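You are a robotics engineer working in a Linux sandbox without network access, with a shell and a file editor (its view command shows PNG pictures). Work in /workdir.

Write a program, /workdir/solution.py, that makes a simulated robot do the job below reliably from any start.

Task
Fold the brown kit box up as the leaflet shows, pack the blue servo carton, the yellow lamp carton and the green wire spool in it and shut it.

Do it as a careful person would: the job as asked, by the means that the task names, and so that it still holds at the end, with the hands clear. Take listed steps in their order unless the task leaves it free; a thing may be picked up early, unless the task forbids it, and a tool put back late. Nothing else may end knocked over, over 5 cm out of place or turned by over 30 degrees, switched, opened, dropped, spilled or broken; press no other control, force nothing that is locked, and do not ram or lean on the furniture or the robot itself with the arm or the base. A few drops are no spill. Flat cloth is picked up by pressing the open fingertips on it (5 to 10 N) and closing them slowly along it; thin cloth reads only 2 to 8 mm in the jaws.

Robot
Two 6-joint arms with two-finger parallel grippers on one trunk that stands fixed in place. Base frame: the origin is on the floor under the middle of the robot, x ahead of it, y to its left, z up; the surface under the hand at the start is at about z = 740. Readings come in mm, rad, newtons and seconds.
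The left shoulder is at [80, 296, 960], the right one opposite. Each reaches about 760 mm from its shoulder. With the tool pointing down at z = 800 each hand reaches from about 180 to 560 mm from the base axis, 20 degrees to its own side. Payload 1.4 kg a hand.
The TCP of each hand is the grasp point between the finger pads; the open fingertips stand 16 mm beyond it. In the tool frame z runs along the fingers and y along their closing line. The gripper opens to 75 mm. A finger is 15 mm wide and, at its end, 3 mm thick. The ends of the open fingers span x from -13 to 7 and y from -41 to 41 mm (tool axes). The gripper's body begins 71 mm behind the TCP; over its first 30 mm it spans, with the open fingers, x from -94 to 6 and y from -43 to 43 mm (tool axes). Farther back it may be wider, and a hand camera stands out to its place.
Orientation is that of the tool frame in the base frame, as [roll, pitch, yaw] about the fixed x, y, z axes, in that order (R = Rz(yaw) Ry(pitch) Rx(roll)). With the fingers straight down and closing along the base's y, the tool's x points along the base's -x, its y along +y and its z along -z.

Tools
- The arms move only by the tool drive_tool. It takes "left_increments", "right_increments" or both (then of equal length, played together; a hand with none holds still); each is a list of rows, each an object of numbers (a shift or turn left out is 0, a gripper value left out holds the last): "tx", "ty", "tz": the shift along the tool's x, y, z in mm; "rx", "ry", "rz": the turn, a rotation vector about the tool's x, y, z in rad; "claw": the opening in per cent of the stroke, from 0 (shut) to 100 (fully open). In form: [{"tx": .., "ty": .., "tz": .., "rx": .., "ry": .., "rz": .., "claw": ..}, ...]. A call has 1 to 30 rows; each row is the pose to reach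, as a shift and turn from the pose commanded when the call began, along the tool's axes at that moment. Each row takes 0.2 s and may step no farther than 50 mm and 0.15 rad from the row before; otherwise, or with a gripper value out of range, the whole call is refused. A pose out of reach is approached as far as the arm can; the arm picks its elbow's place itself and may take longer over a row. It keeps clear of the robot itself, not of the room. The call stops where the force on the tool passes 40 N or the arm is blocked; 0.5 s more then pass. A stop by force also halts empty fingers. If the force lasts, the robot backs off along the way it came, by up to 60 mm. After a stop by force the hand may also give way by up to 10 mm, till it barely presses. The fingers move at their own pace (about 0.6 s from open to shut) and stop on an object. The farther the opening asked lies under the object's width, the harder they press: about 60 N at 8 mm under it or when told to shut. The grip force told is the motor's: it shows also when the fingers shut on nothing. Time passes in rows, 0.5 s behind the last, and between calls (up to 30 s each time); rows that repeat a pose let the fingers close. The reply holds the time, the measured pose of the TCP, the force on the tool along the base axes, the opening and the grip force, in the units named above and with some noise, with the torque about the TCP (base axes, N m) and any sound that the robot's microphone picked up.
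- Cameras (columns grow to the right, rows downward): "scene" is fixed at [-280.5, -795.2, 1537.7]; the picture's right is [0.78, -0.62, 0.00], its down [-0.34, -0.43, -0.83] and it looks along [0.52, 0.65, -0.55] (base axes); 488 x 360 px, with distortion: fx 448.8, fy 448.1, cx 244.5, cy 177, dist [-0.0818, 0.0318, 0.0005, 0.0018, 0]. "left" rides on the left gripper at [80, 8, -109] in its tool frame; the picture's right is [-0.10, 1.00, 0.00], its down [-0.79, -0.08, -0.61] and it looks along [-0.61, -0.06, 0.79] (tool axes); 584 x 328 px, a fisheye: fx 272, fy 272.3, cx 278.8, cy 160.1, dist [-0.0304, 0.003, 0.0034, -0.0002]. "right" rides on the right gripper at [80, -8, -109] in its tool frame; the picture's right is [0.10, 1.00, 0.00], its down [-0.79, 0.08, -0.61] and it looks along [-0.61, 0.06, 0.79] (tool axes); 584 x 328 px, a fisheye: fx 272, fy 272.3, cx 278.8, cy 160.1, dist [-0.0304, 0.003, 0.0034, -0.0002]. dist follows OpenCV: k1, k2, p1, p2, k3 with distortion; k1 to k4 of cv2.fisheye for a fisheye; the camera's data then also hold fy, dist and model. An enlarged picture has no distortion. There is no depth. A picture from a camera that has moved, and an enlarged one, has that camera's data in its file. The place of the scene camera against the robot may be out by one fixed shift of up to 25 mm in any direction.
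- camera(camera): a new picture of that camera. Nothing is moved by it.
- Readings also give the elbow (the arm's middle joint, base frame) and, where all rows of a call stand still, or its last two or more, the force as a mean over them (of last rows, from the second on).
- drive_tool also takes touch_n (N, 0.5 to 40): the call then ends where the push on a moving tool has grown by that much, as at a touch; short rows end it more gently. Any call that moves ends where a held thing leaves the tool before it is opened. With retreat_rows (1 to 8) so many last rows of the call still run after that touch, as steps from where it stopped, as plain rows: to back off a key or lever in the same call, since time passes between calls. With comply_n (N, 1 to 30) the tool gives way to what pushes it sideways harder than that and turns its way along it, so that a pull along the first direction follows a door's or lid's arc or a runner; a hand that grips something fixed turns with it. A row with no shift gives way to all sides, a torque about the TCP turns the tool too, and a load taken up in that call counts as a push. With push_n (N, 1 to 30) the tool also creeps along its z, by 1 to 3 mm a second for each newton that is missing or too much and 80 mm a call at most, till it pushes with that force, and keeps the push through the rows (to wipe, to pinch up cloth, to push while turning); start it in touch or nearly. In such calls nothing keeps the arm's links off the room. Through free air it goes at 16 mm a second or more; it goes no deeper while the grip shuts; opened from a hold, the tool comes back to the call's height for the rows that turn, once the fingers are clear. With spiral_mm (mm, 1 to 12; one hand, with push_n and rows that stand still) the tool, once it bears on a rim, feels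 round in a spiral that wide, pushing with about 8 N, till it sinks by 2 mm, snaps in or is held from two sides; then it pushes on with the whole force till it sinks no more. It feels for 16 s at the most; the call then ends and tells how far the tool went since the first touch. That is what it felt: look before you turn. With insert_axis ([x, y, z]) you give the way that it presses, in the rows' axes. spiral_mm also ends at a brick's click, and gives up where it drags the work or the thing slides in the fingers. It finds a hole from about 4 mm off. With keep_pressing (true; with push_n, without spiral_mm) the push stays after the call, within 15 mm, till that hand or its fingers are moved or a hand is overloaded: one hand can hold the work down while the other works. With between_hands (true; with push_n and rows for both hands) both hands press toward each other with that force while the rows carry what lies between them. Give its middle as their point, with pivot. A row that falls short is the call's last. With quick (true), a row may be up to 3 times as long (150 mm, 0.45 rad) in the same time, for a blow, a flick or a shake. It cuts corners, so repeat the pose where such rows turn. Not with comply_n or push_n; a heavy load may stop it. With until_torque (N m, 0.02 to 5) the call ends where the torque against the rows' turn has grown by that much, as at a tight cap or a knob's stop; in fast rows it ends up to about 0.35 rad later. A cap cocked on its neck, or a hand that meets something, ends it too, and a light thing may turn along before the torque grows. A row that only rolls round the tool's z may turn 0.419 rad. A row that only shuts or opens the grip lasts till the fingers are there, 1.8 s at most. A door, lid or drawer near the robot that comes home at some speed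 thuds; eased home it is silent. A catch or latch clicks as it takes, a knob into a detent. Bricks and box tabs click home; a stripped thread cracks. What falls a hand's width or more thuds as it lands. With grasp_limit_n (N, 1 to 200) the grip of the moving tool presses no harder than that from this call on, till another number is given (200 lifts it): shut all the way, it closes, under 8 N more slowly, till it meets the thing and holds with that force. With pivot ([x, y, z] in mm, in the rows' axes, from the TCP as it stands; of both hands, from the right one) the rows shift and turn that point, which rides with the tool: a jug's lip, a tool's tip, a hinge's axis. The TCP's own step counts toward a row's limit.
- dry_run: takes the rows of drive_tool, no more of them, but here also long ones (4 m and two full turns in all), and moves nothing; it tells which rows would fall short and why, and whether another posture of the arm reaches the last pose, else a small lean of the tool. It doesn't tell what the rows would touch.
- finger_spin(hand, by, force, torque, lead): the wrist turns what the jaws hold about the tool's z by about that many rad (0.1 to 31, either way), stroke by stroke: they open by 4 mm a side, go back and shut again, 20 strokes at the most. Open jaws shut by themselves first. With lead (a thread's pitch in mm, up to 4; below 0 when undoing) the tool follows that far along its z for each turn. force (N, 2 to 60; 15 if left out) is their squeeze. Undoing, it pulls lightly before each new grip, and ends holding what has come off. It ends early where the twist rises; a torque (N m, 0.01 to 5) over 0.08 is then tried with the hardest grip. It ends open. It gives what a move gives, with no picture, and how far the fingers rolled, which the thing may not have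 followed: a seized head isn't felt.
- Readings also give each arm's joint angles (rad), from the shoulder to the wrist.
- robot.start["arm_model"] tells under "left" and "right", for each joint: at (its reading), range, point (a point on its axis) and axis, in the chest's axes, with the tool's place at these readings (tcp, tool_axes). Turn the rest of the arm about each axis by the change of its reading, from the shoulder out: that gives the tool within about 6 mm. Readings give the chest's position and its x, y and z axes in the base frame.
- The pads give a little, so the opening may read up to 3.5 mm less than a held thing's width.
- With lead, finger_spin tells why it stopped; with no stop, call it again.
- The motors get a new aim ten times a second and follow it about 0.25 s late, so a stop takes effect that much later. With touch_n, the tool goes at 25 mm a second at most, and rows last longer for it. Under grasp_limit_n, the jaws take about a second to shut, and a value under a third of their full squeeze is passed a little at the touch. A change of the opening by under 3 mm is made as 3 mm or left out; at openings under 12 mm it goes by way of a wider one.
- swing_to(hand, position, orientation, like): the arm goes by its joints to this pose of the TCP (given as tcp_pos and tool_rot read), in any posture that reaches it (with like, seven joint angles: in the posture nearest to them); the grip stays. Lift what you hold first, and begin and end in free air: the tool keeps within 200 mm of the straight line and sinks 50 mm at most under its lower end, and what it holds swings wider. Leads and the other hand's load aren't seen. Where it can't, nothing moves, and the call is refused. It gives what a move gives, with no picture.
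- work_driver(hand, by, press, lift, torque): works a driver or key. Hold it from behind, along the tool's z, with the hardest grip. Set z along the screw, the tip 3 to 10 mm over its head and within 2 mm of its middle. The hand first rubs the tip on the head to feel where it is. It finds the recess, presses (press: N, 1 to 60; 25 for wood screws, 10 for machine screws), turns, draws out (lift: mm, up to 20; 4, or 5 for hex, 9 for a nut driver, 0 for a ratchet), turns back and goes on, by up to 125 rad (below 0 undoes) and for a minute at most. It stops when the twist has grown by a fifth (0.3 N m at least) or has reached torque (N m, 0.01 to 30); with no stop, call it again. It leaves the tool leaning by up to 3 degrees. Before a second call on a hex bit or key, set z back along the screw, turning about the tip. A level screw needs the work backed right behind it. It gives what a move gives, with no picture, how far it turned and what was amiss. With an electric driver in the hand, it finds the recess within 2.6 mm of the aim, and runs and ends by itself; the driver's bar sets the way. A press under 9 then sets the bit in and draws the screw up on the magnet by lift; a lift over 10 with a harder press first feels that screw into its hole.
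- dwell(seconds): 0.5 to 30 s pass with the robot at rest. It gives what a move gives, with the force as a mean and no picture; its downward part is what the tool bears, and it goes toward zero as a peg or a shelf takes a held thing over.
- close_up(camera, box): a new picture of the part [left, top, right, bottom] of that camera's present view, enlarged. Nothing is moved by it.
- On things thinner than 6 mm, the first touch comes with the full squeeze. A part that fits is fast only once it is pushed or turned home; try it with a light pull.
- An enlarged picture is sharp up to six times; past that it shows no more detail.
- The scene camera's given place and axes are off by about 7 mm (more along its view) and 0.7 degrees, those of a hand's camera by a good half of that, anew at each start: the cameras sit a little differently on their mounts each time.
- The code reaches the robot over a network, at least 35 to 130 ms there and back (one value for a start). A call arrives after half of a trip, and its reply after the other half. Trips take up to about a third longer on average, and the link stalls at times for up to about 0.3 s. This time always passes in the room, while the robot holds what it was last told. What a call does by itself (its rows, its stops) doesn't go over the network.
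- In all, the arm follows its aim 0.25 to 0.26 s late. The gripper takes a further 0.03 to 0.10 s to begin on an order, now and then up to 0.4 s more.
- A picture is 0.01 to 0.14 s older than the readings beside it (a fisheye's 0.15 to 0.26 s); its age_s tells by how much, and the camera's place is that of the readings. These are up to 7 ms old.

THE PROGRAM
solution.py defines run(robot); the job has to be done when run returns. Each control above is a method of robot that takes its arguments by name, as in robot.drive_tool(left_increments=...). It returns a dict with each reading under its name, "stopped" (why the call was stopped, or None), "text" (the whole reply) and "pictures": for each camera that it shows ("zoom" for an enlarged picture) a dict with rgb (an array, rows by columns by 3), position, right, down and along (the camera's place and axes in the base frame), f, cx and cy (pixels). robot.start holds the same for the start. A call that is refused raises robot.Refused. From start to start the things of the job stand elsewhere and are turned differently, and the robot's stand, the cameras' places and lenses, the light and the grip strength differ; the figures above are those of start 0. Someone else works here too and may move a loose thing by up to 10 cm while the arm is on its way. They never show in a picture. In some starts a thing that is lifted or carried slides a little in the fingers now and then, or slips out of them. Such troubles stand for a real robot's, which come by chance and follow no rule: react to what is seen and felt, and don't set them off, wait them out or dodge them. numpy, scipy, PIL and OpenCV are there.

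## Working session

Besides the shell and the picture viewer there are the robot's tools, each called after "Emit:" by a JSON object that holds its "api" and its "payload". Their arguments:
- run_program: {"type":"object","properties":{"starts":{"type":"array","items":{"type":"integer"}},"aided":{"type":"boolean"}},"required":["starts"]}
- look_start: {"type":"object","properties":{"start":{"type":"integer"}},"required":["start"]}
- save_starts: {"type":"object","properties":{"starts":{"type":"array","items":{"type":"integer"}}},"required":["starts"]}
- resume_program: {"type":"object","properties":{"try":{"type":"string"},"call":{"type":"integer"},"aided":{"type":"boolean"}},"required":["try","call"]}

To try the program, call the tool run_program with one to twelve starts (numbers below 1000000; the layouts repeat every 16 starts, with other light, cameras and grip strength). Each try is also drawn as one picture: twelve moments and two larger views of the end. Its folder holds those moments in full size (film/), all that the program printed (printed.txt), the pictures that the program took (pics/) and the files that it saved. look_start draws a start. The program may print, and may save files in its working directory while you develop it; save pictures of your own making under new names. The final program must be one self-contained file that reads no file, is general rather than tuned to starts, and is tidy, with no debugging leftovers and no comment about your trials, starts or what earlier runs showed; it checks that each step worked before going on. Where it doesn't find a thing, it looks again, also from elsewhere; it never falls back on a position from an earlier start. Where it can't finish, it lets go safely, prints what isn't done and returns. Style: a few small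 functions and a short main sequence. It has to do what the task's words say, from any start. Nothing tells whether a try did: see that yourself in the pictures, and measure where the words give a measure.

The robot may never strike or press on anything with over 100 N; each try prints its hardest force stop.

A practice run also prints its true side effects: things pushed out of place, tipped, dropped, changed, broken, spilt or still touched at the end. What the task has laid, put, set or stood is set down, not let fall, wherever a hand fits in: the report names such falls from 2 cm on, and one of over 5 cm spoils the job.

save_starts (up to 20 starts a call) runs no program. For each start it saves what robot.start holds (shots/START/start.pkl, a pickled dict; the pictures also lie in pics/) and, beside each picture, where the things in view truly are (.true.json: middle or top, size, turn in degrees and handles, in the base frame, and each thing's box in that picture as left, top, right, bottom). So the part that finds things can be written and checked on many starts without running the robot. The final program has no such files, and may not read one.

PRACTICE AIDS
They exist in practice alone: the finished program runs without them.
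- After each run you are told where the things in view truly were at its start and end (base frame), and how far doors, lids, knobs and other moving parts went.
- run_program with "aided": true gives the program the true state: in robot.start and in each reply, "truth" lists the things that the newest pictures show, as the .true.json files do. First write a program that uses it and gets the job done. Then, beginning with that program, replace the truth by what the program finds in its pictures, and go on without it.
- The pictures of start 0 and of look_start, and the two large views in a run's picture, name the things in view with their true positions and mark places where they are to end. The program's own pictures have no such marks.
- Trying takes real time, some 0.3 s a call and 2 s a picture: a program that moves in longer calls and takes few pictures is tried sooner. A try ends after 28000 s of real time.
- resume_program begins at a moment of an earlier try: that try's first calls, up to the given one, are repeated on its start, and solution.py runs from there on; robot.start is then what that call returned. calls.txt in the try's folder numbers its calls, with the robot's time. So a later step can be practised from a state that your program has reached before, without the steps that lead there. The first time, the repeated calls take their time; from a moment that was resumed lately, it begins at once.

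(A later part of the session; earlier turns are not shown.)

```bash
cd /workdir/dev; cat p7_lid.py p8_pack.py p9_main.py
```

```text
# ---------------------------------------------------------------- the lid

BACK, WINGS = ("back wall", "lid", "lid flap"), ("right lid wing", "left lid wing")
SHUT = dict.fromkeys(BACK, 90)


def raise_lid(rig):
    """Slip the shut fingers under the flap and push the lid and the back wall up."""
    print('RAISE LID')
    along, tilt, lean, side = grid((-30, 0, 30), (46, 52, 58), np.arange(-40, 41, 5), (1, -1))
    turns = rot(X, -tilt) @ rot(Y, lean) @ rot(Z, 90 + 90 * side) @ DOWN
    tips = np.c_[low_corner(turns), 0 * side, 0 * side + TIP_Z]

    def stages_for(box):
        stages = []
        for wall, lid, spot, under, force in ((0, 0, 212, -10, 0), (0, 0, 184, -7.5, 0), (5, 3, 172, 2, 0.3), (10, 14, 160, 4, 0.5), (12, 30, 135, 4, 0.7),
                                              (12, 43, 90, 4, 0.7), (12, 52, 45, 4, 0.7), (14, 52, 8, 4, 1), (32, 40, 6, 4, 3), (52, 34, 6, 4, 4),
                                              (72, 32, 6, 4, 4.5), (91, 32, 6, 4, 6)):
            bent = box.folded({"back wall": wall, "lid": lid})
            tip = apply(inv(box.pose) @ bent.frame("lid"), (spot, 0, -under))
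            poses = box.pose @ frame(tip + np.multiply.outer(along, X), turns) @ frame(-tips)
            stages.append(Stage(bent, poses, 0, force * bent.frame("lid", lid * (spot > 20))[:3, 2]))
        return from_above(stages)

    work = Work(stages_for, ["table", *BACK], abs(lean) / 80 + abs(along) / 150 + abs(tilt - 55) / 40)
    hand, stages, _ = take_places(rig, work, holding(rig, (-50, -55), (50, 0)), STATIONS["back wall"])
    bend(hand, stages, 3)
    rig.ask("dwell", seconds=6)
    trace(hand, 'held')
    leave(hand, frame(rig.box.pose[:3, :3] @ (0, 130, 10)) @ hand.goal)
    review(hand, {"back wall": 43, "lid": 23})


def lowering():
    """The work of the hand behind the lid: one finger pushes it over near its hinge, the other comes to rest on the back wall."""
    along, lean, side = grid((-30, 0, 30), np.arange(-30, 31, 5), (1, -1))

    def stages_for(box):
        wall, lid, stages = box.angles["back wall"], box.angles["lid"], []
        for angles, off, tilt, width, force in (((wall, lid), 45, 58, 10, 0), ((wall, lid), 12, 58, 10, 0), ((wall / 2 + 45, lid + 8), 0, 55, 20, 1.5),
                                                ((90, lid + 16), 0, 50, 36, 3.5), ((90, lid / 2 + 36), 0, 47, 38, 4.5),
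                                                ((90, 52), 0, 45, 38, 5), ((90, 62), 0, 45, 38, 5.5)):
            bent = box.folded(dict(zip(BACK, angles)))
            turns = rot(X, -tilt) @ rot(Y, lean) @ rot(Z, 90 + 90 * side) @ DOWN
            tips = np.c_[low_corner(turns), side * (width / 2 + 1.5), 0 * side + TIP_Z]
            tip = apply(inv(box.pose) @ bent.frame("lid"), (30, 0, -CARD / 2)) + off * Y
            poses = box.pose @ frame(tip + np.multiply.outer(along, X), turns) @ frame(-tips)
            stages.append(Stage(bent, poses, width, force * bent.frame("lid")[:3, 2]))
        return stages

    return Work(stages_for, BACK, abs(lean) / 60 + abs(along) / 150)


def tucking():
    """The work of the hand in front: it holds the front wall down, straddles the flap's crease, leads the flap in and presses the lid."""
    along, lean, side = grid((-30, 0, 30), np.arange(-35, 36, 5), (1, -1))

    def stages_for(box):
        flap = box.angles["lid flap"]

        def stage(state, tip, tilt, width, force=(0, 0, 0)):
            turns = rot(X, tilt) @ rot(Y, lean) @ rot(Z, 90 + 90 * side) @ DOWN
            tips = np.c_[low_corner(turns), -side * (width / 2 + 1), 0 * side + TIP_Z]
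            return Stage(state, box.pose @ frame(np.add(tip, np.multiply.outer(along, X)), turns) @ frame(-tips), width, box.pose[:3, :3] @ force)

        def straddle(lid, angle, loose=0, tilt=None, down=1):
            bent = box.folded(dict(zip(BACK, (90, lid, angle))))
            panels = [inv(box.pose) @ bent.frame(name) for name in BACK[1:]]
            top, front = apply(panels[0], (131, 0, -CARD / 2)), apply(panels[1], (24, 0, -CARD / 2))
            _, y, z = top - front
            force = -0.11 * (angle - flap) * panels[0][:3, 0] * (tilt is None) - down * Z
            return stage(bent, top, np.degrees(np.arctan2(z, y)) if tilt is None else tilt, np.hypot(y, z) + loose, force)

        closing, tucked, shut = (box.folded(dict(zip(BACK, angles))) for angles in ((90, 50), (90, 80, 95), (90, 90, 90)))
        return [stage(box, (0, -78, 121), 30, 0), stage(closing, (0, -78, 53), 30, 0, HOLD), stage(closing, (0, -110, 75), 30, 0),
                stage(closing, (0, -100, 170), 15, 10), stage(closing, (0, -10, 175), 5, 46), straddle(52, flap, 4, 5, 0), straddle(62, flap, 2, 5),
                straddle(65, flap + 14), straddle(67, flap / 2 + 60), straddle(69, 105), straddle(74, 105), straddle(80, 104),
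                stage(tucked, (0, -70, 112), 30, 36), stage(tucked, (0, -50, 95), 10, 0), stage(tucked, (0, -50, 70), 10, 0, -2 * Z),
                stage(shut, (0, -50, 51), 10, 0, -3 * Z)]

    return Work(stages_for, [*FRONT, "lid", "lid flap"], abs(lean) / 70 + abs(along) / 150)


def shut_lid(rig):
    """Push the lid over till its wings are inside, tuck the flap in and press the lid home; False if the wings caught on the sides."""
    print('SHUT')
    hand, stages, tuck = take_places(rig, lowering(), tucking(), STATIONS["lid"])
    helper, behind = hand.other, rig.box.pose[:3, :3] @ (0, -2, -5)
    bend(hand, stages, 3)
    helper.drive(helper.plan(helper.goal) + [row for stage in tuck[:2] for row in helper.plan(stage.pose, stage.width)])
    rig.box, rig.doubt["lid"] = rig.box.folded({"back wall": 89, "lid": 50}), UNSEEN
    observe(helper)
    entered = rig.box.angles["lid"] > 45
    if entered:
        helper.move(tuck[2].pose, width=tuck[2].width)
        bend(helper, tuck[3:-4], 4, behind, 1, 16)
        bend(helper, tuck[-4:], 8, behind, 1)
        rig.ask("dwell", seconds=4)
        trace(helper, 'pressed')
    hand.move(hand.goal, hand.goal @ frame(-60 * Z))
    helper.move(helper.goal, frame(70 * Z) @ helper.goal)
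    state = tell_apart(helper, SHUT, {"back wall": 88, "lid": 72, "lid flap": 60}, {"back wall": 50, "lid": 40, "lid flap": 60})
    if state is not SHUT:
        review(helper, state)
    return entered


# ---------------------------------------------------------------- the items

SLOTS = {"blue servo carton": (-42, 40, 0), "yellow lamp carton": (38, 38, 0), "green wire spool": (0, -26, 0)}


def footprint(name):
    length, width, _ = ITEMS[name]
    return coloured_rims(name) * (1 / 0.83 if "spool" in name else 1, 1 / 0.83 if "spool" in name else 1, 1)


def leeway(rig, name, poses):
    """How far an item at these poses keeps from the box's walls and from where its wings and its flap come down."""
    x, y, _ = np.moveaxis(apply(inv(rig.box.pose) @ poses, footprint(name)), -1, 0)
    return np.minimum(83 - abs(x), np.minimum(y + 66, 77 - y)).min(-1)


def packed(rig, name):
    return name in ITEMS and leeway(rig, name, rig.things[name].pose) > 0


def look_for(hand, name):
    """Find an item from where the hand is, or else from elsewhere; True if the hand could stay."""
    rig, views = hand.rig, [hand.view()]
    log_view(hand, views[0], None)
    note_item(rig, name, seek(rig, name, lambda views: find_item(rig, name, views[-1:]), views))
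    return len(views) == 1


def grasps(rig, name):
    """Tool poses in an item's frame as the open jaws come to it and once they have squared it up, the turn that it makes, and the cost."""
    carton = "carton" in name
    skew, tilt, lean = rig.random.uniform(-1, 1, (3, 6000)) * [[32 if carton else 180], [46], [14 if carton else 6]]
    middle = frame(np.outer(10 + abs(tilt) / 15 + abs(lean) / 3, Z))
    square = frame(rotation=rot(Y, tilt) @ rot(Z, rig.random.choice((0, 180), len(tilt))) @ DOWN) @ frame((1, 0, -10))
    return middle @ frame(rotation=rot(Z, skew) @ rot(X, lean)) @ square, middle @ square, skew, abs(tilt) / 60 + abs(lean) / 25 + carton * abs(skew) / 40


def best_transfer(hand, name, spots, judge):
    """The merit, the grasp and the poses along the table by which a hand best takes an item to one of the spots."""
    rig, start, width = hand.rig, hand.rig.things[name].pose, ITEMS[name][1]
    taken, held, skew, cost = grasps(rig, name)
    picks = [Stage(rig.box, frame(height * Z) @ start @ taken, min(width + 26, 72)) for height in (70, 0)]
    found, ease = hand.shortlist(picks, [name, "table", "base"], cost)
    if not len(found):
        return -np.inf, hand, None, None
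    k = rig.random.integers(len(found), size=len(spots))
    n, turn = found[k], rig.random.uniform(-150, 150, len(spots))
    first = np.c_[np.tile(start[:2, 3], (len(n), 1)), yaw_of(start) + skew[n]]
    way = level(*np.moveaxis(np.linspace(first, np.c_[spots, first[:, 2] + turn], 7), -1, 0), start[2, 3])
    others = [block for other, block in rig.things.items() if other in ITEMS and other != name]
    crowded = (12 - distances(others, apply(way[-1], footprint(name))).min((-1, -2))).clip(0)
    cost = judge(way[-1]) + cost[n] + 1 - ease[k] + abs(turn) / 500 + np.where(crowded < 7, crowded / 10, np.inf)
    n, way, cost = n[cost < np.inf], way[:, cost < np.inf], cost[cost < np.inf]
    stages = [Stage(rig.box, frame(62 * Z) @ poses @ held[n], width) for poses in way] + [Stage(rig.box, way[-1] @ held[n], width + 14)]
    found, ease = hand.shortlist(stages, [name, "table", "base"], cost)
    return (ease[0] - cost[found[0]], hand, taken[n[found[0]]], way[:, found[0]] @ held[n[found[0]]]) if len(found) else (-np.inf, hand, None, None)


def transfer(rig, name, spots, judge):
    """Pick an item up, carry it low and set it down at one of the spots; the judge gives their cost. False if no hand can."""
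    merit, hand, grasp, way = max((best_transfer(hand, name, spots, judge) for hand in rig.hands), key=lambda option: option[0])
    print('TRANSFER', name, round(merit, 2), hand.side, grasp is not None and (grasp[:3, 2].round(2).tolist(), where(way[-1])))
    if grasp is None:
        return False
    planned, width = rig.things[name].pose, ITEMS[name][1]
    hand.other.park()
    hand.travel(frame(70 * Z) @ planned @ grasp, 75)
    stayed, seen = look_for(hand, name), rig.things[name].pose
    shift, turn = (seen - planned)[:3, 3], ((yaw_of(seen) - yaw_of(planned) + 90) % 180 - 90) * ("carton" in name)
    if not stayed or norm(shift) > 15 or abs(turn) > 12:
        return True
    grasp = frame(shift) @ planned @ level(0, 0, turn) @ grasp
    hand.drive(hand.plan(frame(40 * Z) @ grasp, min(width + 26, 72)) + hand.plan(grasp, step=10))
    hand.drive(linger(hand.plan(grasp, 0), 7), 20)
    trace(hand, f'grasped {TRUE.get(name)}')
    lifts = np.where(minimum_filter1d(hand.clearance(frame(28 * Z) @ way, width, rig.box, [name, "table"]), 3) > 40, 28, 62)
    if abs(hand.opening() - width) > 7 or not hand.move(frame(lifts[0] * Z) @ grasp, *frame(np.outer(lifts, Z)) @ way, grip=20):
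        hand.let_go()
        look_for(hand, name)
        return True
    hand.drive(hand.plan(frame(12 * Z) @ way[-1]) + linger(hand.plan(way[-1], step=5), 1), 20)
    trace(hand, f'set {TRUE.get(name)}')
    note_item(rig, name, level(*way[-1, :2, 3], yaw_of(way[-1] @ inv(way[0]) @ planned), planned[2, 3]))
    hand.drive(linger(hand.plan(way[-1], width + 14), 2) + hand.plan(frame(75 * Z) @ way[-1]) + hand.plan(hand.goal, 75))
    look_for(hand, name)
    return True


def set_on_table(rig, name, cost_of):
    """Set an item down on a free spot of the table."""
    def judge(poses):
        points = poses[:, :3, 3]
        blocks = [block for other, block in {**rig.things, **rig.box.blocks()}.items() if other not in (name, "table")]
        free = np.minimum(distances(blocks, points + 10 * Z).min(-1), rig.inland(points) + 15)
        return np.where(free > 65, cost_of(points[:, :2]) + (100 - free).clip(0) / 100, np.inf)

    if not transfer(rig, name, rig.random.uniform((220, -450), (650, 450), (6000, 2)), judge):
        raise Trouble(f"the {name} is out of reach")


def put_aside(rig, name, station):
    set_on_table(rig, name, lambda spots: (380 - np.minimum(norm(spots - station[:2], axis=1), norm(spots - rig.box.pose[:2, 3], axis=1))).clip(0) / 100)


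def pack(rig, name):
    """Put an item into its corner of the box; one that lies badly for that is first fetched to the hand in front of the box."""
    def judge(poses):
        room, later = leeway(rig, name, poses), [slot for other, slot in slots.items() if other != name and not packed(rig, other)]
        spare = distances([Block(pose, *rig.things[name][1:]) for pose in poses], np.array([*later, 1e4 * X]))
        return np.where(room > 6, (12 - room).clip(0) / 15 + (46 - spare).clip(0).sum(0) / 8, np.inf)

    slots = {item: apply(rig.box.pose, slot) for item, slot in SLOTS.items()}
    packer = min((hand.chain.base for hand in rig.hands), key=lambda base: base @ rig.box.pose[:2, 1])
    if not transfer(rig, name, slots[name][:2] + rig.random.normal(0, 17, (6000, 2)), judge):
        set_on_table(rig, name, lambda spots: abs(norm(spots - packer, axis=1) - 380) / 100)


# ---------------------------------------------------------------- the job

EARS = ("left back ear", "right front ear", "right back ear", "left front ear")


def until(rig, goal, done, move, tries):
    """Repeat a move till the goal is seen to be reached; after a trouble, let go and look at the box afresh."""
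    troubles = 0
    for _ in range(tries):
        if done():
            return
        try:
            move()
        except (Trouble, rig.robot.Refused) as trouble:
            troubles += 1
            print('TROUBLE', trouble)
            if troubles > 3:
                raise Trouble(f"{goal} ({trouble})") from trouble
            for hand in rig.hands:
                hand.let_go()
            rig.doubt = {name: max(doubt, 8) for name, doubt in rig.doubt.items()}
            inspect(rig.hands[troubles % 2])
    if not done():
        raise Trouble(goal)


def fold(rig, name, least, move, *how, tries=5):
    """Repeat a move till a crease stays folded by the least angle."""
    until(rig, f"folding the {name}", lambda: rig.box.angles[name] >= least, lambda: move(rig, *how), tries)


def folded(rig, names):
    return sum(rig.box.angles[name] for name in names)


def fold_sides(rig):
    for name in sorted(SIDES, key=lambda name: -ease_of_turning(rig, name)):
        fold(rig, name, RAISED + 1, pry, name, tries=8)
        fold(rig, name, 45, turn_up, name)
        fold(rig, name, 80, push_side, name, 147)
    mark(rig, 'sides')


def fold_ears(rig):
    """The inner wall's edge is lifted off the table first, since the ears would stand in the way of that."""
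    until(rig, "lifting the inner wall", lambda: folded(rig, FRONT) > 20, lambda: pry(rig, "inner wall"), 8)
    for name in EARS:
        fold(rig, name, 85, push_ear, name)
    for name in SIDES:
        fold(rig, name, 82, push_side, name, 95)
    mark(rig, 'ears')


def fold_front(rig):
    def attempt():
        fold_ears(rig)
        roll_front(rig)
        if rig.locked:
            seat_front(rig)

    until(rig, "locking the front wall", lambda: rig.locked and rig.clicks, attempt, 6)
    mark(rig, 'front')


def fold_lid(rig):
    until(rig, "lifting the lid flap", lambda: folded(rig, BACK) > 26, lambda: pry(rig, "lid flap"), 8)
    fold(rig, "back wall", 33, raise_lid)
    mark(rig, 'raised')
    for name in WINGS:
        fold(rig, name, 78, twist, name, 154)
    fold(rig, "lid flap", 45, twist, "lid flap", 108)
    mark(rig, 'wings')


def fill(rig):
    arrange(rig, lowering(), tucking(), STATIONS["lid"])
    for name in ITEMS:
        until(rig, f"packing the {name}", lambda: packed(rig, name), lambda: pack(rig, name), 7)
    mark(rig, 'packed')


def shut(rig):
    def attempt():
        if not shut_lid(rig):
            for name in WINGS:
                twist(rig, name, 158)

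    until(rig, "shutting the lid", lambda: rig.box.angles["lid"] > 84, attempt, 5)
```

```bash
cd /workdir/dev; cat p5_see.py
```

```text
# ---------------------------------------------------------------- views

def table_grey(rgb):
    """The colour cast of a camera, from the bright and dull parts of its picture."""
    pixels = rgb.reshape(-1, 3) + 1.0
    light = pixels.mean(1)
    grey = np.median(pixels[(light > np.median(light)) & (pixels[:, 0] < 1.35 * pixels[:, 2]) & (pixels.max(1) < 248)], 0)
    return grey / grey.mean()


def parts_with(mask, seeds):
    """The connected parts of a mask that hold a seed."""
    _, labels = cv2.connectedComponents(mask.astype(np.uint8))
    return np.isin(labels, labels[seeds & mask])


SHELF_BALLS = np.c_[(*grid((120, 70, 10), np.arange(-405, 406, 27), 845, 50),)]


class Sight:
    """A camera at a pose, and the part of its picture that the shelf and the balls of the arms leave clear."""

    def __init__(self, picture, camera, arms):
        self.picture, self.camera = picture, camera
        self.clear = np.pad(np.ones(np.subtract(picture["rgb"].shape[:2], 8), np.uint8), 4)
        balls = np.vstack([arms, SHELF_BALLS])
        centres = apply(inv(camera), balls[:, :3])
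        far = norm(centres, axis=1)
        circles = np.c_[project(picture, centres), 1.1 * picture["f"] * np.arcsin(np.minimum(balls[:, 3] / far, 1))]
        for x, y, radius in circles[(far > balls[:, 3] + 25) & (centres[:, 2] > 0.15 * far)].round().astype(int).tolist():
            cv2.circle(self.clear, (x, y), radius, 0, -1)

    def pixels(self, points):
        return project(self.picture, apply(inv(self.camera), points))

    def read(self, image, points):
        """The image's values at points in the room; zero where these do not show."""
        local = apply(inv(self.camera), points)
        x, y = np.moveaxis(np.clip(project(self.picture, local) + 0.5, 0, np.subtract(image.shape[::-1], 1)).astype(int), -1, 0)
        return image[y, x] * self.clear[y, x] * (local[..., 2] > 0.5 * norm(local, axis=-1))

    def shows(self, points):
        return self.read(self.clear, points) > 0


class View(Sight):
    """A picture, sorted by colours."""

    def __init__(self, picture, camera, arms, grey):
        super().__init__(picture, camera, arms)
        red, green, blue = cv2.split(cv2.GaussianBlur((picture["rgb"] / grey).astype(np.float32), (0, 0), 0.7) + 3)
        self.light, self.warmth = (red + green + blue) / 3, red - blue
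        warm, lush, lit = np.log(red / blue), np.log(green / red), self.light > 22
        yellowish = lit & (warm > 0.13) & (abs(red - green - 0.2 * self.warmth) < 0.15 * self.warmth + 1)
        self.colours = {"brown": lit & (warm > 0.17) & (lush < -0.24 * warm) & (lush > -0.55 * warm),
                        "yellow": parts_with(yellowish, (warm > 0.9) & (lush > -0.2 * warm)),
                        "blue": lit & (warm < -0.17) & (blue > 1.05 * green),
                        "green": lit & (lush > 0.24) & (green > 1.08 * blue),
                        "white": (self.light > 0.5 * np.percentile(self.light, 88)) & (abs(warm) < 0.17) & (lush < 0.045)}
        self.card = cv2.GaussianBlur(self.colours["brown"] - 1.0 * self.colours["white"], (0, 0), 1.5)


def search(rig, score, around, spread, count):
    """The pose on the table that scores best, by trials spread about a pose and then ever closer round the best ones."""
    x = rig.random.uniform(-1, 1, (count, 3)) * spread
    for share in 1.5 / count ** (1 / 3) * 0.55 ** np.arange(7):
        best = x[np.argsort(-score(around @ level(*x.T)))[:30]]
        x = np.vstack([best, *(best + rig.random.normal(0, share, (15, *best.shape)) * spread)])
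    return around @ level(*best[0])


def locate(rig, views, points, weights, around, spread):
    """Where a thing stands whose points of weight 1 are brown and those of weight -1 white; None if it does not show."""
    def score(poses):
        return sum(view.read(view.card, apply(poses, points)) for view in views) @ weights

    pose = search(rig, score, around, spread, int(np.clip(np.prod(spread) / 2000, 1000, 1.2e6 / len(points))))
    seen = sum(view.shows(apply(pose, points)) for view in views) @ abs(weights)
    return pose if seen > 0.2 * abs(weights).sum() and score(pose) > 0.45 * seen else None


# ---------------------------------------------------------------- seeing the box

def edge_samples():
    """Points along all the panels' outlines: the panel's number, the point and the outline's direction in its frame."""
    rows = [(k, a + t * (b - a), unit(b - a)) for k, outline in enumerate(OUTLINES.values())
            for a, b in zip(outline, np.roll(outline, -1, 0)) for t in np.arange(3, norm(b - a) - 1, 6) / norm(b - a)]
    return map(np.array, zip(*rows))


def hangs_on(panel, crease):
    return panel is not None and (panel == crease or hangs_on(PANELS[panel][0], crease))


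EDGE_PANEL, EDGE_POINT, EDGE_WAY = edge_samples()
HANGS_ON = np.array([[hangs_on(panel, crease) for crease in CREASES] for panel in PANELS])
STENCILS = np.array([cv2.fillPoly(np.zeros((220, 280), np.uint8), [(outline[:, :2] + 110).round().astype(int)], 1)
                     for outline in OUTLINES.values()])
POSE_DOUBT, CAMERA_DOUBT, UNSEEN = (3.0, 3.0, 1.0), (1.0, 1.0, 1.0, 0.3, 0.3, 0.3), 15.0


def surface(box, step):
    """Points spread over all the box's panels, in its own frame."""
    points = []
    for name, stencil in zip(PANELS, STENCILS):
        y, x = step * np.array(np.nonzero(stencil[5::step, 5::step])) - 105
        points.append(apply(inv(box.pose) @ box.frame(name), np.c_[x, y, 0 * x]))
    return np.vstack(points)


def locate_box(rig, views, box, spread):
    points = surface(box, 21)
    return locate(rig, views, points, np.ones(len(points)), box.pose, spread)


def first_hit(frames, eye, points):
    """The panel that each ray from the eye through the points meets first, or -1, and how far behind its point."""
    local = inv(frames)
    origin, rays = apply(local, eye)[:, None], unit(points - eye) @ np.swapaxes(local[:, :3, :3], 1, 2)
    far = -origin[..., 2] / (rays[..., 2] + 1e-9)
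    x, y = np.moveaxis(np.clip(origin[..., :2] + far[..., None] * rays[..., :2] + 110.5, 0, (279, 219)).astype(int), -1, 0)
    far = np.where((far > 0) & (STENCILS[np.arange(len(frames))[:, None], y, x] > 0), far, np.inf)
    return np.where(far.min(0) < np.inf, far.argmin(0), -1), far.min(0) - norm(points - eye, axis=-1)


def visible_edges(sight, box):
    """The box's edges that show: their panels, points, directions across them, a pixel's size there, whether card
    lies behind, and how far they shift with the box's pose, its creases and the camera's pose."""
    frames, eye = np.array([*box.frames.values()]), sight.camera[:3, 3]
    own = frames[EDGE_PANEL]
    points, along = ((own[:, :3, :3] @ v[..., None])[..., 0] for v in (EDGE_POINT, EDGE_WAY))
    normal, ray = own[:, :3, 2], points + own[:, :3, 3] - eye
    outward = np.cross(along, normal)
    points = eye + ray - CARD / 2 * normal * np.sign(dot(normal, ray) * dot(outward, ray))[:, None]
    across, size = unit(np.cross(along, ray)), norm(ray, axis=1) / sight.picture["f"]
    across *= np.sign(dot(across, outward))[:, None]
    inner, depth = first_hit(frames, eye, points - across * (2.5 * size + CARD / 2 * abs(dot(across, normal)))[:, None])
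    outer, behind = first_hit(frames, eye, points + across * (2.5 * size + 1)[:, None])
    contrast = (outer < 0) | (behind * abs(dot(unit(ray), frames[outer, :3, 2])) > 7)
    seen = ((inner == EDGE_PANEL) | (depth > 8)) & contrast & sight.shows(points) & (abs(dot(along, unit(ray))) < 0.93)
    points, across = points[seen], across[seen]

    def turning(pivots, axes):
        return np.radians(np.einsum("npk,pk->np", np.cross(points[:, None] - pivots, across[:, None]), axes))

    shift = np.c_[across @ box.pose[:3, :2], turning(box.pose[None, :3, 3], Z[None]),
                  turning(frames[1:, :3, 3], -frames[1:, :3, 1]) * HANGS_ON[EDGE_PANEL[seen]],
                  -across @ sight.camera[:3, :3], -turning(eye[None], sight.camera[:3, :3].T)]
    return EDGE_PANEL[seen], points, across, size[seen], outer[seen] >= 0, shift


def edge_noise(size, on_card):
    return 0.4 + size * (0.4 + 0.5 * on_card)


def edge_offsets(view, points, across, size, on_card, spread):
    """How far across from each point the picture shows an edge, or nan; the spread tells how far off it may be."""
    reach = np.ceil(min(30, 2 + 2.5 * np.max(spread / size, initial=0)))
    steps = np.arange(-reach, reach + 0.1, 0.5) * size[:, None]
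    pixels = view.pixels(points[:, None] + steps[..., None] * across[:, None])
    light, warmth = sample(view.light, pixels), sample(view.warmth, pixels)
    fall = np.where(on_card[:, None], abs(light[:, :-4] - light[:, 4:]), warmth[:, :-4] - warmth[:, 4:])
    a, b, c, steps = fall[:, :-2], fall[:, 1:-1], fall[:, 2:], steps[:, 3:-3]
    strength = b / (np.minimum(light[:, :-6], light[:, 6:]) + 10) / (1 + on_card[:, None])
    merit = (b >= a) * (b > c) * (strength > 0.055) * np.sqrt(strength.clip(0, 0.25)) * np.exp(-0.5 * (steps / spread[:, None]) ** 2)
    best = np.arange(len(points)), merit.argmax(1)
    offsets = steps[best] + size / 4 * ((a - c) / np.minimum(a - 2 * b + c, -1e-6))[best]
    return np.where(merit[best] > 0.01, offsets, np.nan)


class Fit(NamedTuple):
    """A box fitted to a picture, with the camera's pose, the covariance that is left, and each panel's edge points that match and miss."""
    box: Box
    camera: np.ndarray
    covariance: np.ndarray
    matches: np.ndarray
    misses: np.ndarray

    @property
    def merit(self):
        return sum(self.matches - 0.6 * self.misses)

    def beats(self, count, ratio):
        return sum(self.matches) > max(count, ratio * sum(self.misses))


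def fit_box(view, box, doubt, used=np.ones(len(PANELS), bool), shares=(0.7, 0.45, 0.25, 0.12, 0.06, 0.03, 0)):
    """Fit the box's pose, its creases and the camera's pose to the edges in a view. The doubt tells how far off
    each of them may be, in mm and degrees, and the shares how much of that each round searches."""
    view, camera, x = copy(view), view.camera, 0 * doubt
    for share in shares:
        view.camera, fitted = camera @ exp6(np.r_[x[-6:-3], np.radians(x[-3:])]), box.changed(x[:-6])
        panels, points, across, size, on_card, shift = visible_edges(view, fitted)
        noise, vague = edge_noise(size, on_card), share * norm(shift * doubt, axis=1)
        offsets = edge_offsets(view, points, across, size, on_card, np.hypot(vague, 2 * noise))
        wanted, step = np.nan_to_num(offsets), 0 * x
        for scale in (1, 0.5, 0.3, 0.3):
            weights = (np.isfinite(offsets) & used[panels]) / (np.hypot(noise, scale * vague) ** 2 + (wanted - shift @ step) ** 2) / 3
            information = shift.T @ (weights[:, None] * shift) + np.diag(doubt ** -2.0)
            step = np.linalg.solve(information, shift.T @ (weights * wanted) - x / doubt ** 2)
        x = x + step
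    matched = abs(offsets - shift @ step) < 1.2 * noise
    return Fit(box.changed(x[:-6]), camera @ exp6(np.r_[x[-6:-3], np.radians(x[-3:])]), inv(information),
               *(np.bincount(panels[some], minlength=len(PANELS)) for some in (matched, ~matched)))


def doubts(rig):
    """How far off the box's pose, its creases and a camera's pose may be. While a crease is in doubt, so is the pose."""
    creases = np.maximum([rig.doubt[name] * (name not in rig.locked) for name in CREASES], 1.0)
    return np.r_[np.array(POSE_DOUBT) * (3 if creases.max() > 10 else 1), creases, CAMERA_DOUBT]


def agreement(view, box):
    """How well the box's edges lie on those of the picture."""
    _, points, across, size, on_card, _ = visible_edges(view, box)
    near = 1.5 * edge_noise(size, on_card)
    return np.where(abs(edge_offsets(view, points, across, size, on_card, near)) < near, 1, -0.6).sum()


def best_fit(view, box, doubt):
    """Fit the box; a crease that may be far off is first left out of it, then tried at all its angles."""
    view, vague, angles = copy(view), doubt[3:-6] > 10, np.arange(-20, 161, 3.0)
    first = fit_box(view, box, doubt, ~HANGS_ON[:, vague].any(1))
    if not vague.any():
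        return first
    view.camera, found = first.camera, first.box
    for name in np.array(CREASES)[vague]:
        scores = [agreement(view, found.folded({name: angle})) - min(abs(angle - box.angles[name]) / 5, 5) for angle in angles]
        found = found.folded({name: angles[np.argmax(scores)]})
    return max(fit_box(view, found, doubt, shares=(0.3, 0.15, 0.07, 0.03, 0)), fit_box(view, box, doubt), key=lambda fit: fit.merit)


def make_out(rig, view):
    """The best fit of the box to a view, where it was or else where it has got to."""
    fit = best_fit(view, rig.box, doubts(rig))
    pose = None if fit.beats(40, 4) else locate_box(rig, [view], rig.box, (120, 120, 40))
    if pose is None:
        return fit
    moved = best_fit(view, rig.box.at(pose), np.r_[9, 9, 3, doubts(rig)[3:]])
    return moved if moved.beats(40, 1.5) and moved.merit > fit.merit + 15 else fit


def doubts_left(rig, fit):
    """How far off each crease may still be after a fit."""
    amiss = (fit.misses > 1.5 * fit.matches + 4)[1:]
    unproven = (doubts(rig)[3:-6] > 10) & (fit.matches @ HANGS_ON < np.maximum(8, 1.5 * fit.misses @ HANGS_ON))
    return dict(zip(CREASES, np.where(amiss | unproven, UNSEEN, np.sqrt(np.diag(fit.covariance)[3:-6]))))


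def observe(hand):
    """Look from where the hand is and correct what is known of the box; True if the view showed it well."""
    rig, view = hand.rig, hand.view()
    fit = make_out(rig, view)
    log_view(hand, view, fit)
    if not fit.beats(40, 1.2):
        return False
    rig.doubt = doubts_left(rig, fit)
    rig.box = fit.box.folded({name: rig.box.angles[name] for name in CREASES if rig.doubt[name] > 10} | rig.locked)
    return True


def confirm(hand):
    """Look once more before touching the box, which someone may have moved."""
    planned = hand.rig.box.pose
    observe(hand)
    off = log6(inv(planned) @ hand.rig.box.pose)
    if norm(off[:2]) > 15 or abs(off[5]) > 0.09:
        raise Trouble("the box is not where it was")


def information(sight, box):
    """How much a view would tell of the box's pose, its creases and the camera's pose."""
    *_, size, on_card, shift = visible_edges(sight, box)
    shift = shift / (edge_noise(size, on_card) * (2 + on_card))[:, None]
    return shift.T @ shift


def viewpoints(hand, targets, near, far, margin):
    """Free poses from which the hand's camera looks at one of the targets, and their joint angles."""
    random, count = hand.rig.random, 1200
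    targets = random.choice(targets, count)
    turns = rot(random.normal(size=(count, 3)), random.uniform(0, 35, count)) @ hand.pointing(targets, *random.uniform((-15, -120), (55, 120), (count, 2)).T)[:, :3, :3]
    poses = frame(targets, turns) @ frame(-apply(hand.mount, np.outer(random.uniform(near, far, count), (0, -0.28, 0.96))))
    q, room = hand.chain.solve(poses)
    poses = poses[(room > 0.15) & (q[:, 2] < 2.4)]
    poses = poses[np.minimum(hand.clearance(poses, hand.width, hand.rig.box), gap(hand.chain.balls(poses, hand.width), hand.other.balls()) - 25) > margin]
    return poses, hand.chain.solve(poses)[0]


def face(hand, names, elsewhere):
    """Go where the box's pose and the named creases show best, if wanted away from where the hand is."""
    rig, chosen = hand.rig, [0, 1, 2, *(3 + CREASES.index(name) for name in names)]

    def doubt_left(pose):
        left = np.diag(inv(information(hand.sight(pose), rig.box) + np.diag(doubts(rig) ** -2.0)))
        return left[chosen].sum() ** 0.5

    poses, q = viewpoints(hand, [apply(rig.box.frame(name), np.mean(BOUNDS[name], 0)) for name in ("base", *names)], 190, 340, 25)
    way = abs(q - hand.chain.solve(hand.goal)[0]).max(-1)
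    options = [(doubt_left(poses[n]) + 0.4 * way[n], n) for n in np.flatnonzero(way > 0.3 * elsewhere)[:50]]
    if options:
        hand.travel(poses[min(options)[1]])


def inspect(hand, *names):
    """Look at the box from the best places until its pose and the named creases are known well."""
    rig = hand.rig
    for attempt in range(6):
        if attempt:
            hand = hand.other if attempt % 2 == 0 else hand
            hand.other.park()
            rig.doubt.update({name: UNSEEN + 4 * attempt for name in names if rig.doubt[name] > 7})
        face(hand, names, attempt > 0)
        if observe(hand) and all(rig.doubt[name] < 4.5 + 0.5 * attempt for name in names):
            return
    raise Trouble("the box cannot be made out")


def tell_apart(hand, *states):
    """Which of these sets of angles the box shows best, looking from several places if that is not plain."""
    rig, merits = hand.rig, np.zeros(len(states))
    rig.doubt = {name: 6 if name in states[0] else 3 for name in CREASES}
    for attempt in range(4):
        face(hand, [*states[0]][:3], attempt > 0)
        view = hand.view()
        fits = [fit_box(view, rig.box.folded(state), doubts(rig) * np.r_[3, 3, 3, np.ones(len(CREASES) + 6)]) for state in states]
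        log_view(hand, view, max(fits, key=lambda fit: fit.merit))
        merits += [fit.merit for fit in fits]
        print('  apart', merits)
        if merits.max() - np.sort(merits)[-2] > 40:
            break
    rig.box = fits[merits.argmax()].box
    return states[merits.argmax()]


def review(hand, angles):
    """Note the angles that a move should have left, and look how they are."""
    rig = hand.rig
    rig.box = rig.box.folded(angles | rig.locked)
    rig.doubt = {name: UNSEEN if name in angles else max(rig.doubt[name], 3) for name in CREASES}
    inspect(hand, *angles)
```

```bash
cd /workdir/dev; cat sim.py; cat dv.sh; cat call.sh; cat fake.py | head -80
```

```text
"""kinematic dry run of the whole job on a layout"""
from top import *
import time,traceback
LEAF[4]=level(429,-334,215,740); LEAF[13]=level(296,-399,213,740)
def setup(i):
    rig=world(i); rig.edge=LEAF[i]@level(0,-388,90) if i!=13 else level(237,0,312,740); rig.robot.r['text']='click'
    for h in rig.hands: h.mount=h.mount
    return rig
def observe(hand): hand.rig.doubt=dict.fromkeys(CREASES,1.); return True
S.tell_apart=lambda h,*s:(setattr(h.rig,'box',h.rig.box.folded(s[0])),setattr(h.rig,'clicks',2),s[0])[2]
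S.observe=observe; S.inspect=lambda h,*n:observe(h); S.look_for=lambda h,n:True; S.mark=lambda rig,tag:OUT.append(f'MARK {tag} t{rig.robot.t:.0f} cpu{time.process_time()-T0[0]:.0f}'); S.trace=lambda *a:None
op=Hand.opening
def opening(h):
    w=op(h)
    if w<1 and hasattr(h,'goal'):
        for n in ITEMS:
            if n in h.rig.things and norm(h.rig.things[n].pose[:3,3]-h.goal[:3,3])<35: return ITEMS[n][1]
    return w
Hand.opening=opening
OUT=[]; T0=[0]
S.print=lambda *a,**k:OUT.append(' '.join(map(str,a)))
def brief():
    s=''
    for l in OUT:
        w=l.split()
        if w[0] in('PRY','PUSH','TURN','ROLL','RAISE','TWIST','SHUT','SEAT','SQUEEZE'): s+=' '+w[0][:2]+''.join(x[0] for x in w[1:] if not x.isdigit())
        elif w[0]=='plan': s+=':'+('X' if w[2]=='-inf' else '%.1f%s'%(float(w[2]),w[3][0]))+('' if w[-1]=='None' else '>'+str([int(v) for v in eval(l.split('way ')[1])[-1]]).replace(' ',''))
        elif w[0]=='SLIDE': s+='~'
        elif w[0]=='TRANSFER': s+=f' T{w[1][0]}{w[4]}'
        elif w[0] in('TROUBLE','FAIL'): s+=' !'+l[:70]+'!'
        elif w[0]=='MARK' and w[1]=='end': s+=' '+l
    return s
if __name__=='__main__':
  for i in map(int,sys.argv[1:]):
    OUT.clear(); T0[0]=time.process_time(); rig=setup(i); ims=[]
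    try:
        for step in (fold_sides,fold_front,fold_lid,fill,shut): step(rig); ims.append(drig(rig,i))
    except Trouble as e: OUT.append(f'FAIL {e}')
    except Exception: traceback.print_exc()
    S.mark(rig,'end'); open(f'sim_{i}.txt','w').write('\n'.join(OUT)); print(i,brief(),flush=True); pickle.dump(ims+[drig(rig,i)],open(f'sim_{i}.pkl','wb'))
#!/bin/sh
# dv.sh RUN START [from-pattern] : condensed dev log
f=$(ls -d /workdir/runs/$1_start$2)/dev.txt
sed -n "/${3:-MARK surveyed}/,/${4:-NEVER}/p" $f | sed -E 's/^ +//; s/\. \[[^]]*\] \[[^]]*\] lag(\[[^]]*\]) \[[^]]*\]/L/; s/\. \[[^]]*\] \[[^]]*\] lag(\[[^]]*\]) \[[^]]*\]/L\1/; s/ +/ /g; s/-0\.?([] ])/0\1/g; s/\[ /[/g; s/ \]/]/g; s/ way None//; s/\| true/T/' | awk '{ if ($0 ~ /^(L\[|\. |along|hold|work)/) printf " ;%s",$0; else printf "\n%s",$0 }' | cut -c1-420
#!/bin/sh
# call.sh RUN_startK : call numbers of the marks
d=/workdir/runs/$1; grep MARK $d/dev.txt | while read a tag t r; do echo -n "$tag=$(awk -v t=$t '($2-t)^2<0.03{print $1}' $d/calls.txt | head -1)@$t "; done; echo
"""kinematic stand-in for the robot: catches coding errors, refusals and reach problems"""
import sys,pickle,importlib.util,numpy as np
from scipy.spatial.transform import Rotation
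spec=importlib.util.spec_from_file_location('sol','/workdir/solution.py'); S=importlib.util.module_from_spec(spec); spec.loader.exec_module(S)
class Fake:
    class Refused(Exception): pass
    def __init__(s,i=2):
        s.start=pickle.load(open(f'/workdir/shots/{i}/start.pkl','rb')); s.r=dict(s.start); s.r['stopped']=None; s.r['text']=''; s.r.pop('truth',None); s.t=0; s.calls=0
        s.T={h:S.frame(s.r[h+'_tcp_pos'],Rotation.from_euler('xyz',s.r[h+'_tool_rot']).as_matrix()) for h in('left','right')}
        s.chain={h:S.Chain(s.start,h) for h in s.T}
    def rep(s,dt):
        s.t+=dt; s.calls+=1; s.r=dict(s.r,clock=s.t)
        for h,T in s.T.items(): s.r[h+'_tcp_pos']=T[:3,3].tolist(); s.r[h+'_tool_rot']=Rotation.from_matrix(T[:3,:3]).as_euler('xyz').tolist()
        return s.r
    def drive_tool(s,**k):
        for h in s.T:
            rows=k.get(h+'_increments')
            if rows:
                assert 1<=len(rows)<=30; last=np.eye(4); n=len(rows)
                for r in rows:
                    D=S.exp6(np.array([r[a] for a in('tx','ty','tz','rx','ry','rz')])); d=S.log6(np.linalg.inv(last)@D); last=D
                    assert np.linalg.norm(d[:3])<=50 and np.linalg.norm(d[3:])<=.15,d
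                    if s.chain[h].solve(s.T[h]@D)[1]<-.02: s.limits=getattr(s,'limits',0)+1
                s.T[h]=s.T[h]@D; s.r[h+'_gripper_width']=r['claw']*.75
        return s.rep(.6+.2*n)
    def swing_to(s,hand,position,orientation): s.T[hand]=S.frame(position,Rotation.from_euler('xyz',orientation).as_matrix()); return s.rep(1.5)
    def dwell(s,seconds): return s.rep(seconds+.6)
    def camera(s,camera): return s.rep(.1)
    def close_up(s,camera,box): return {'pictures':{'zoom':s.start['pictures'][camera]}}
```

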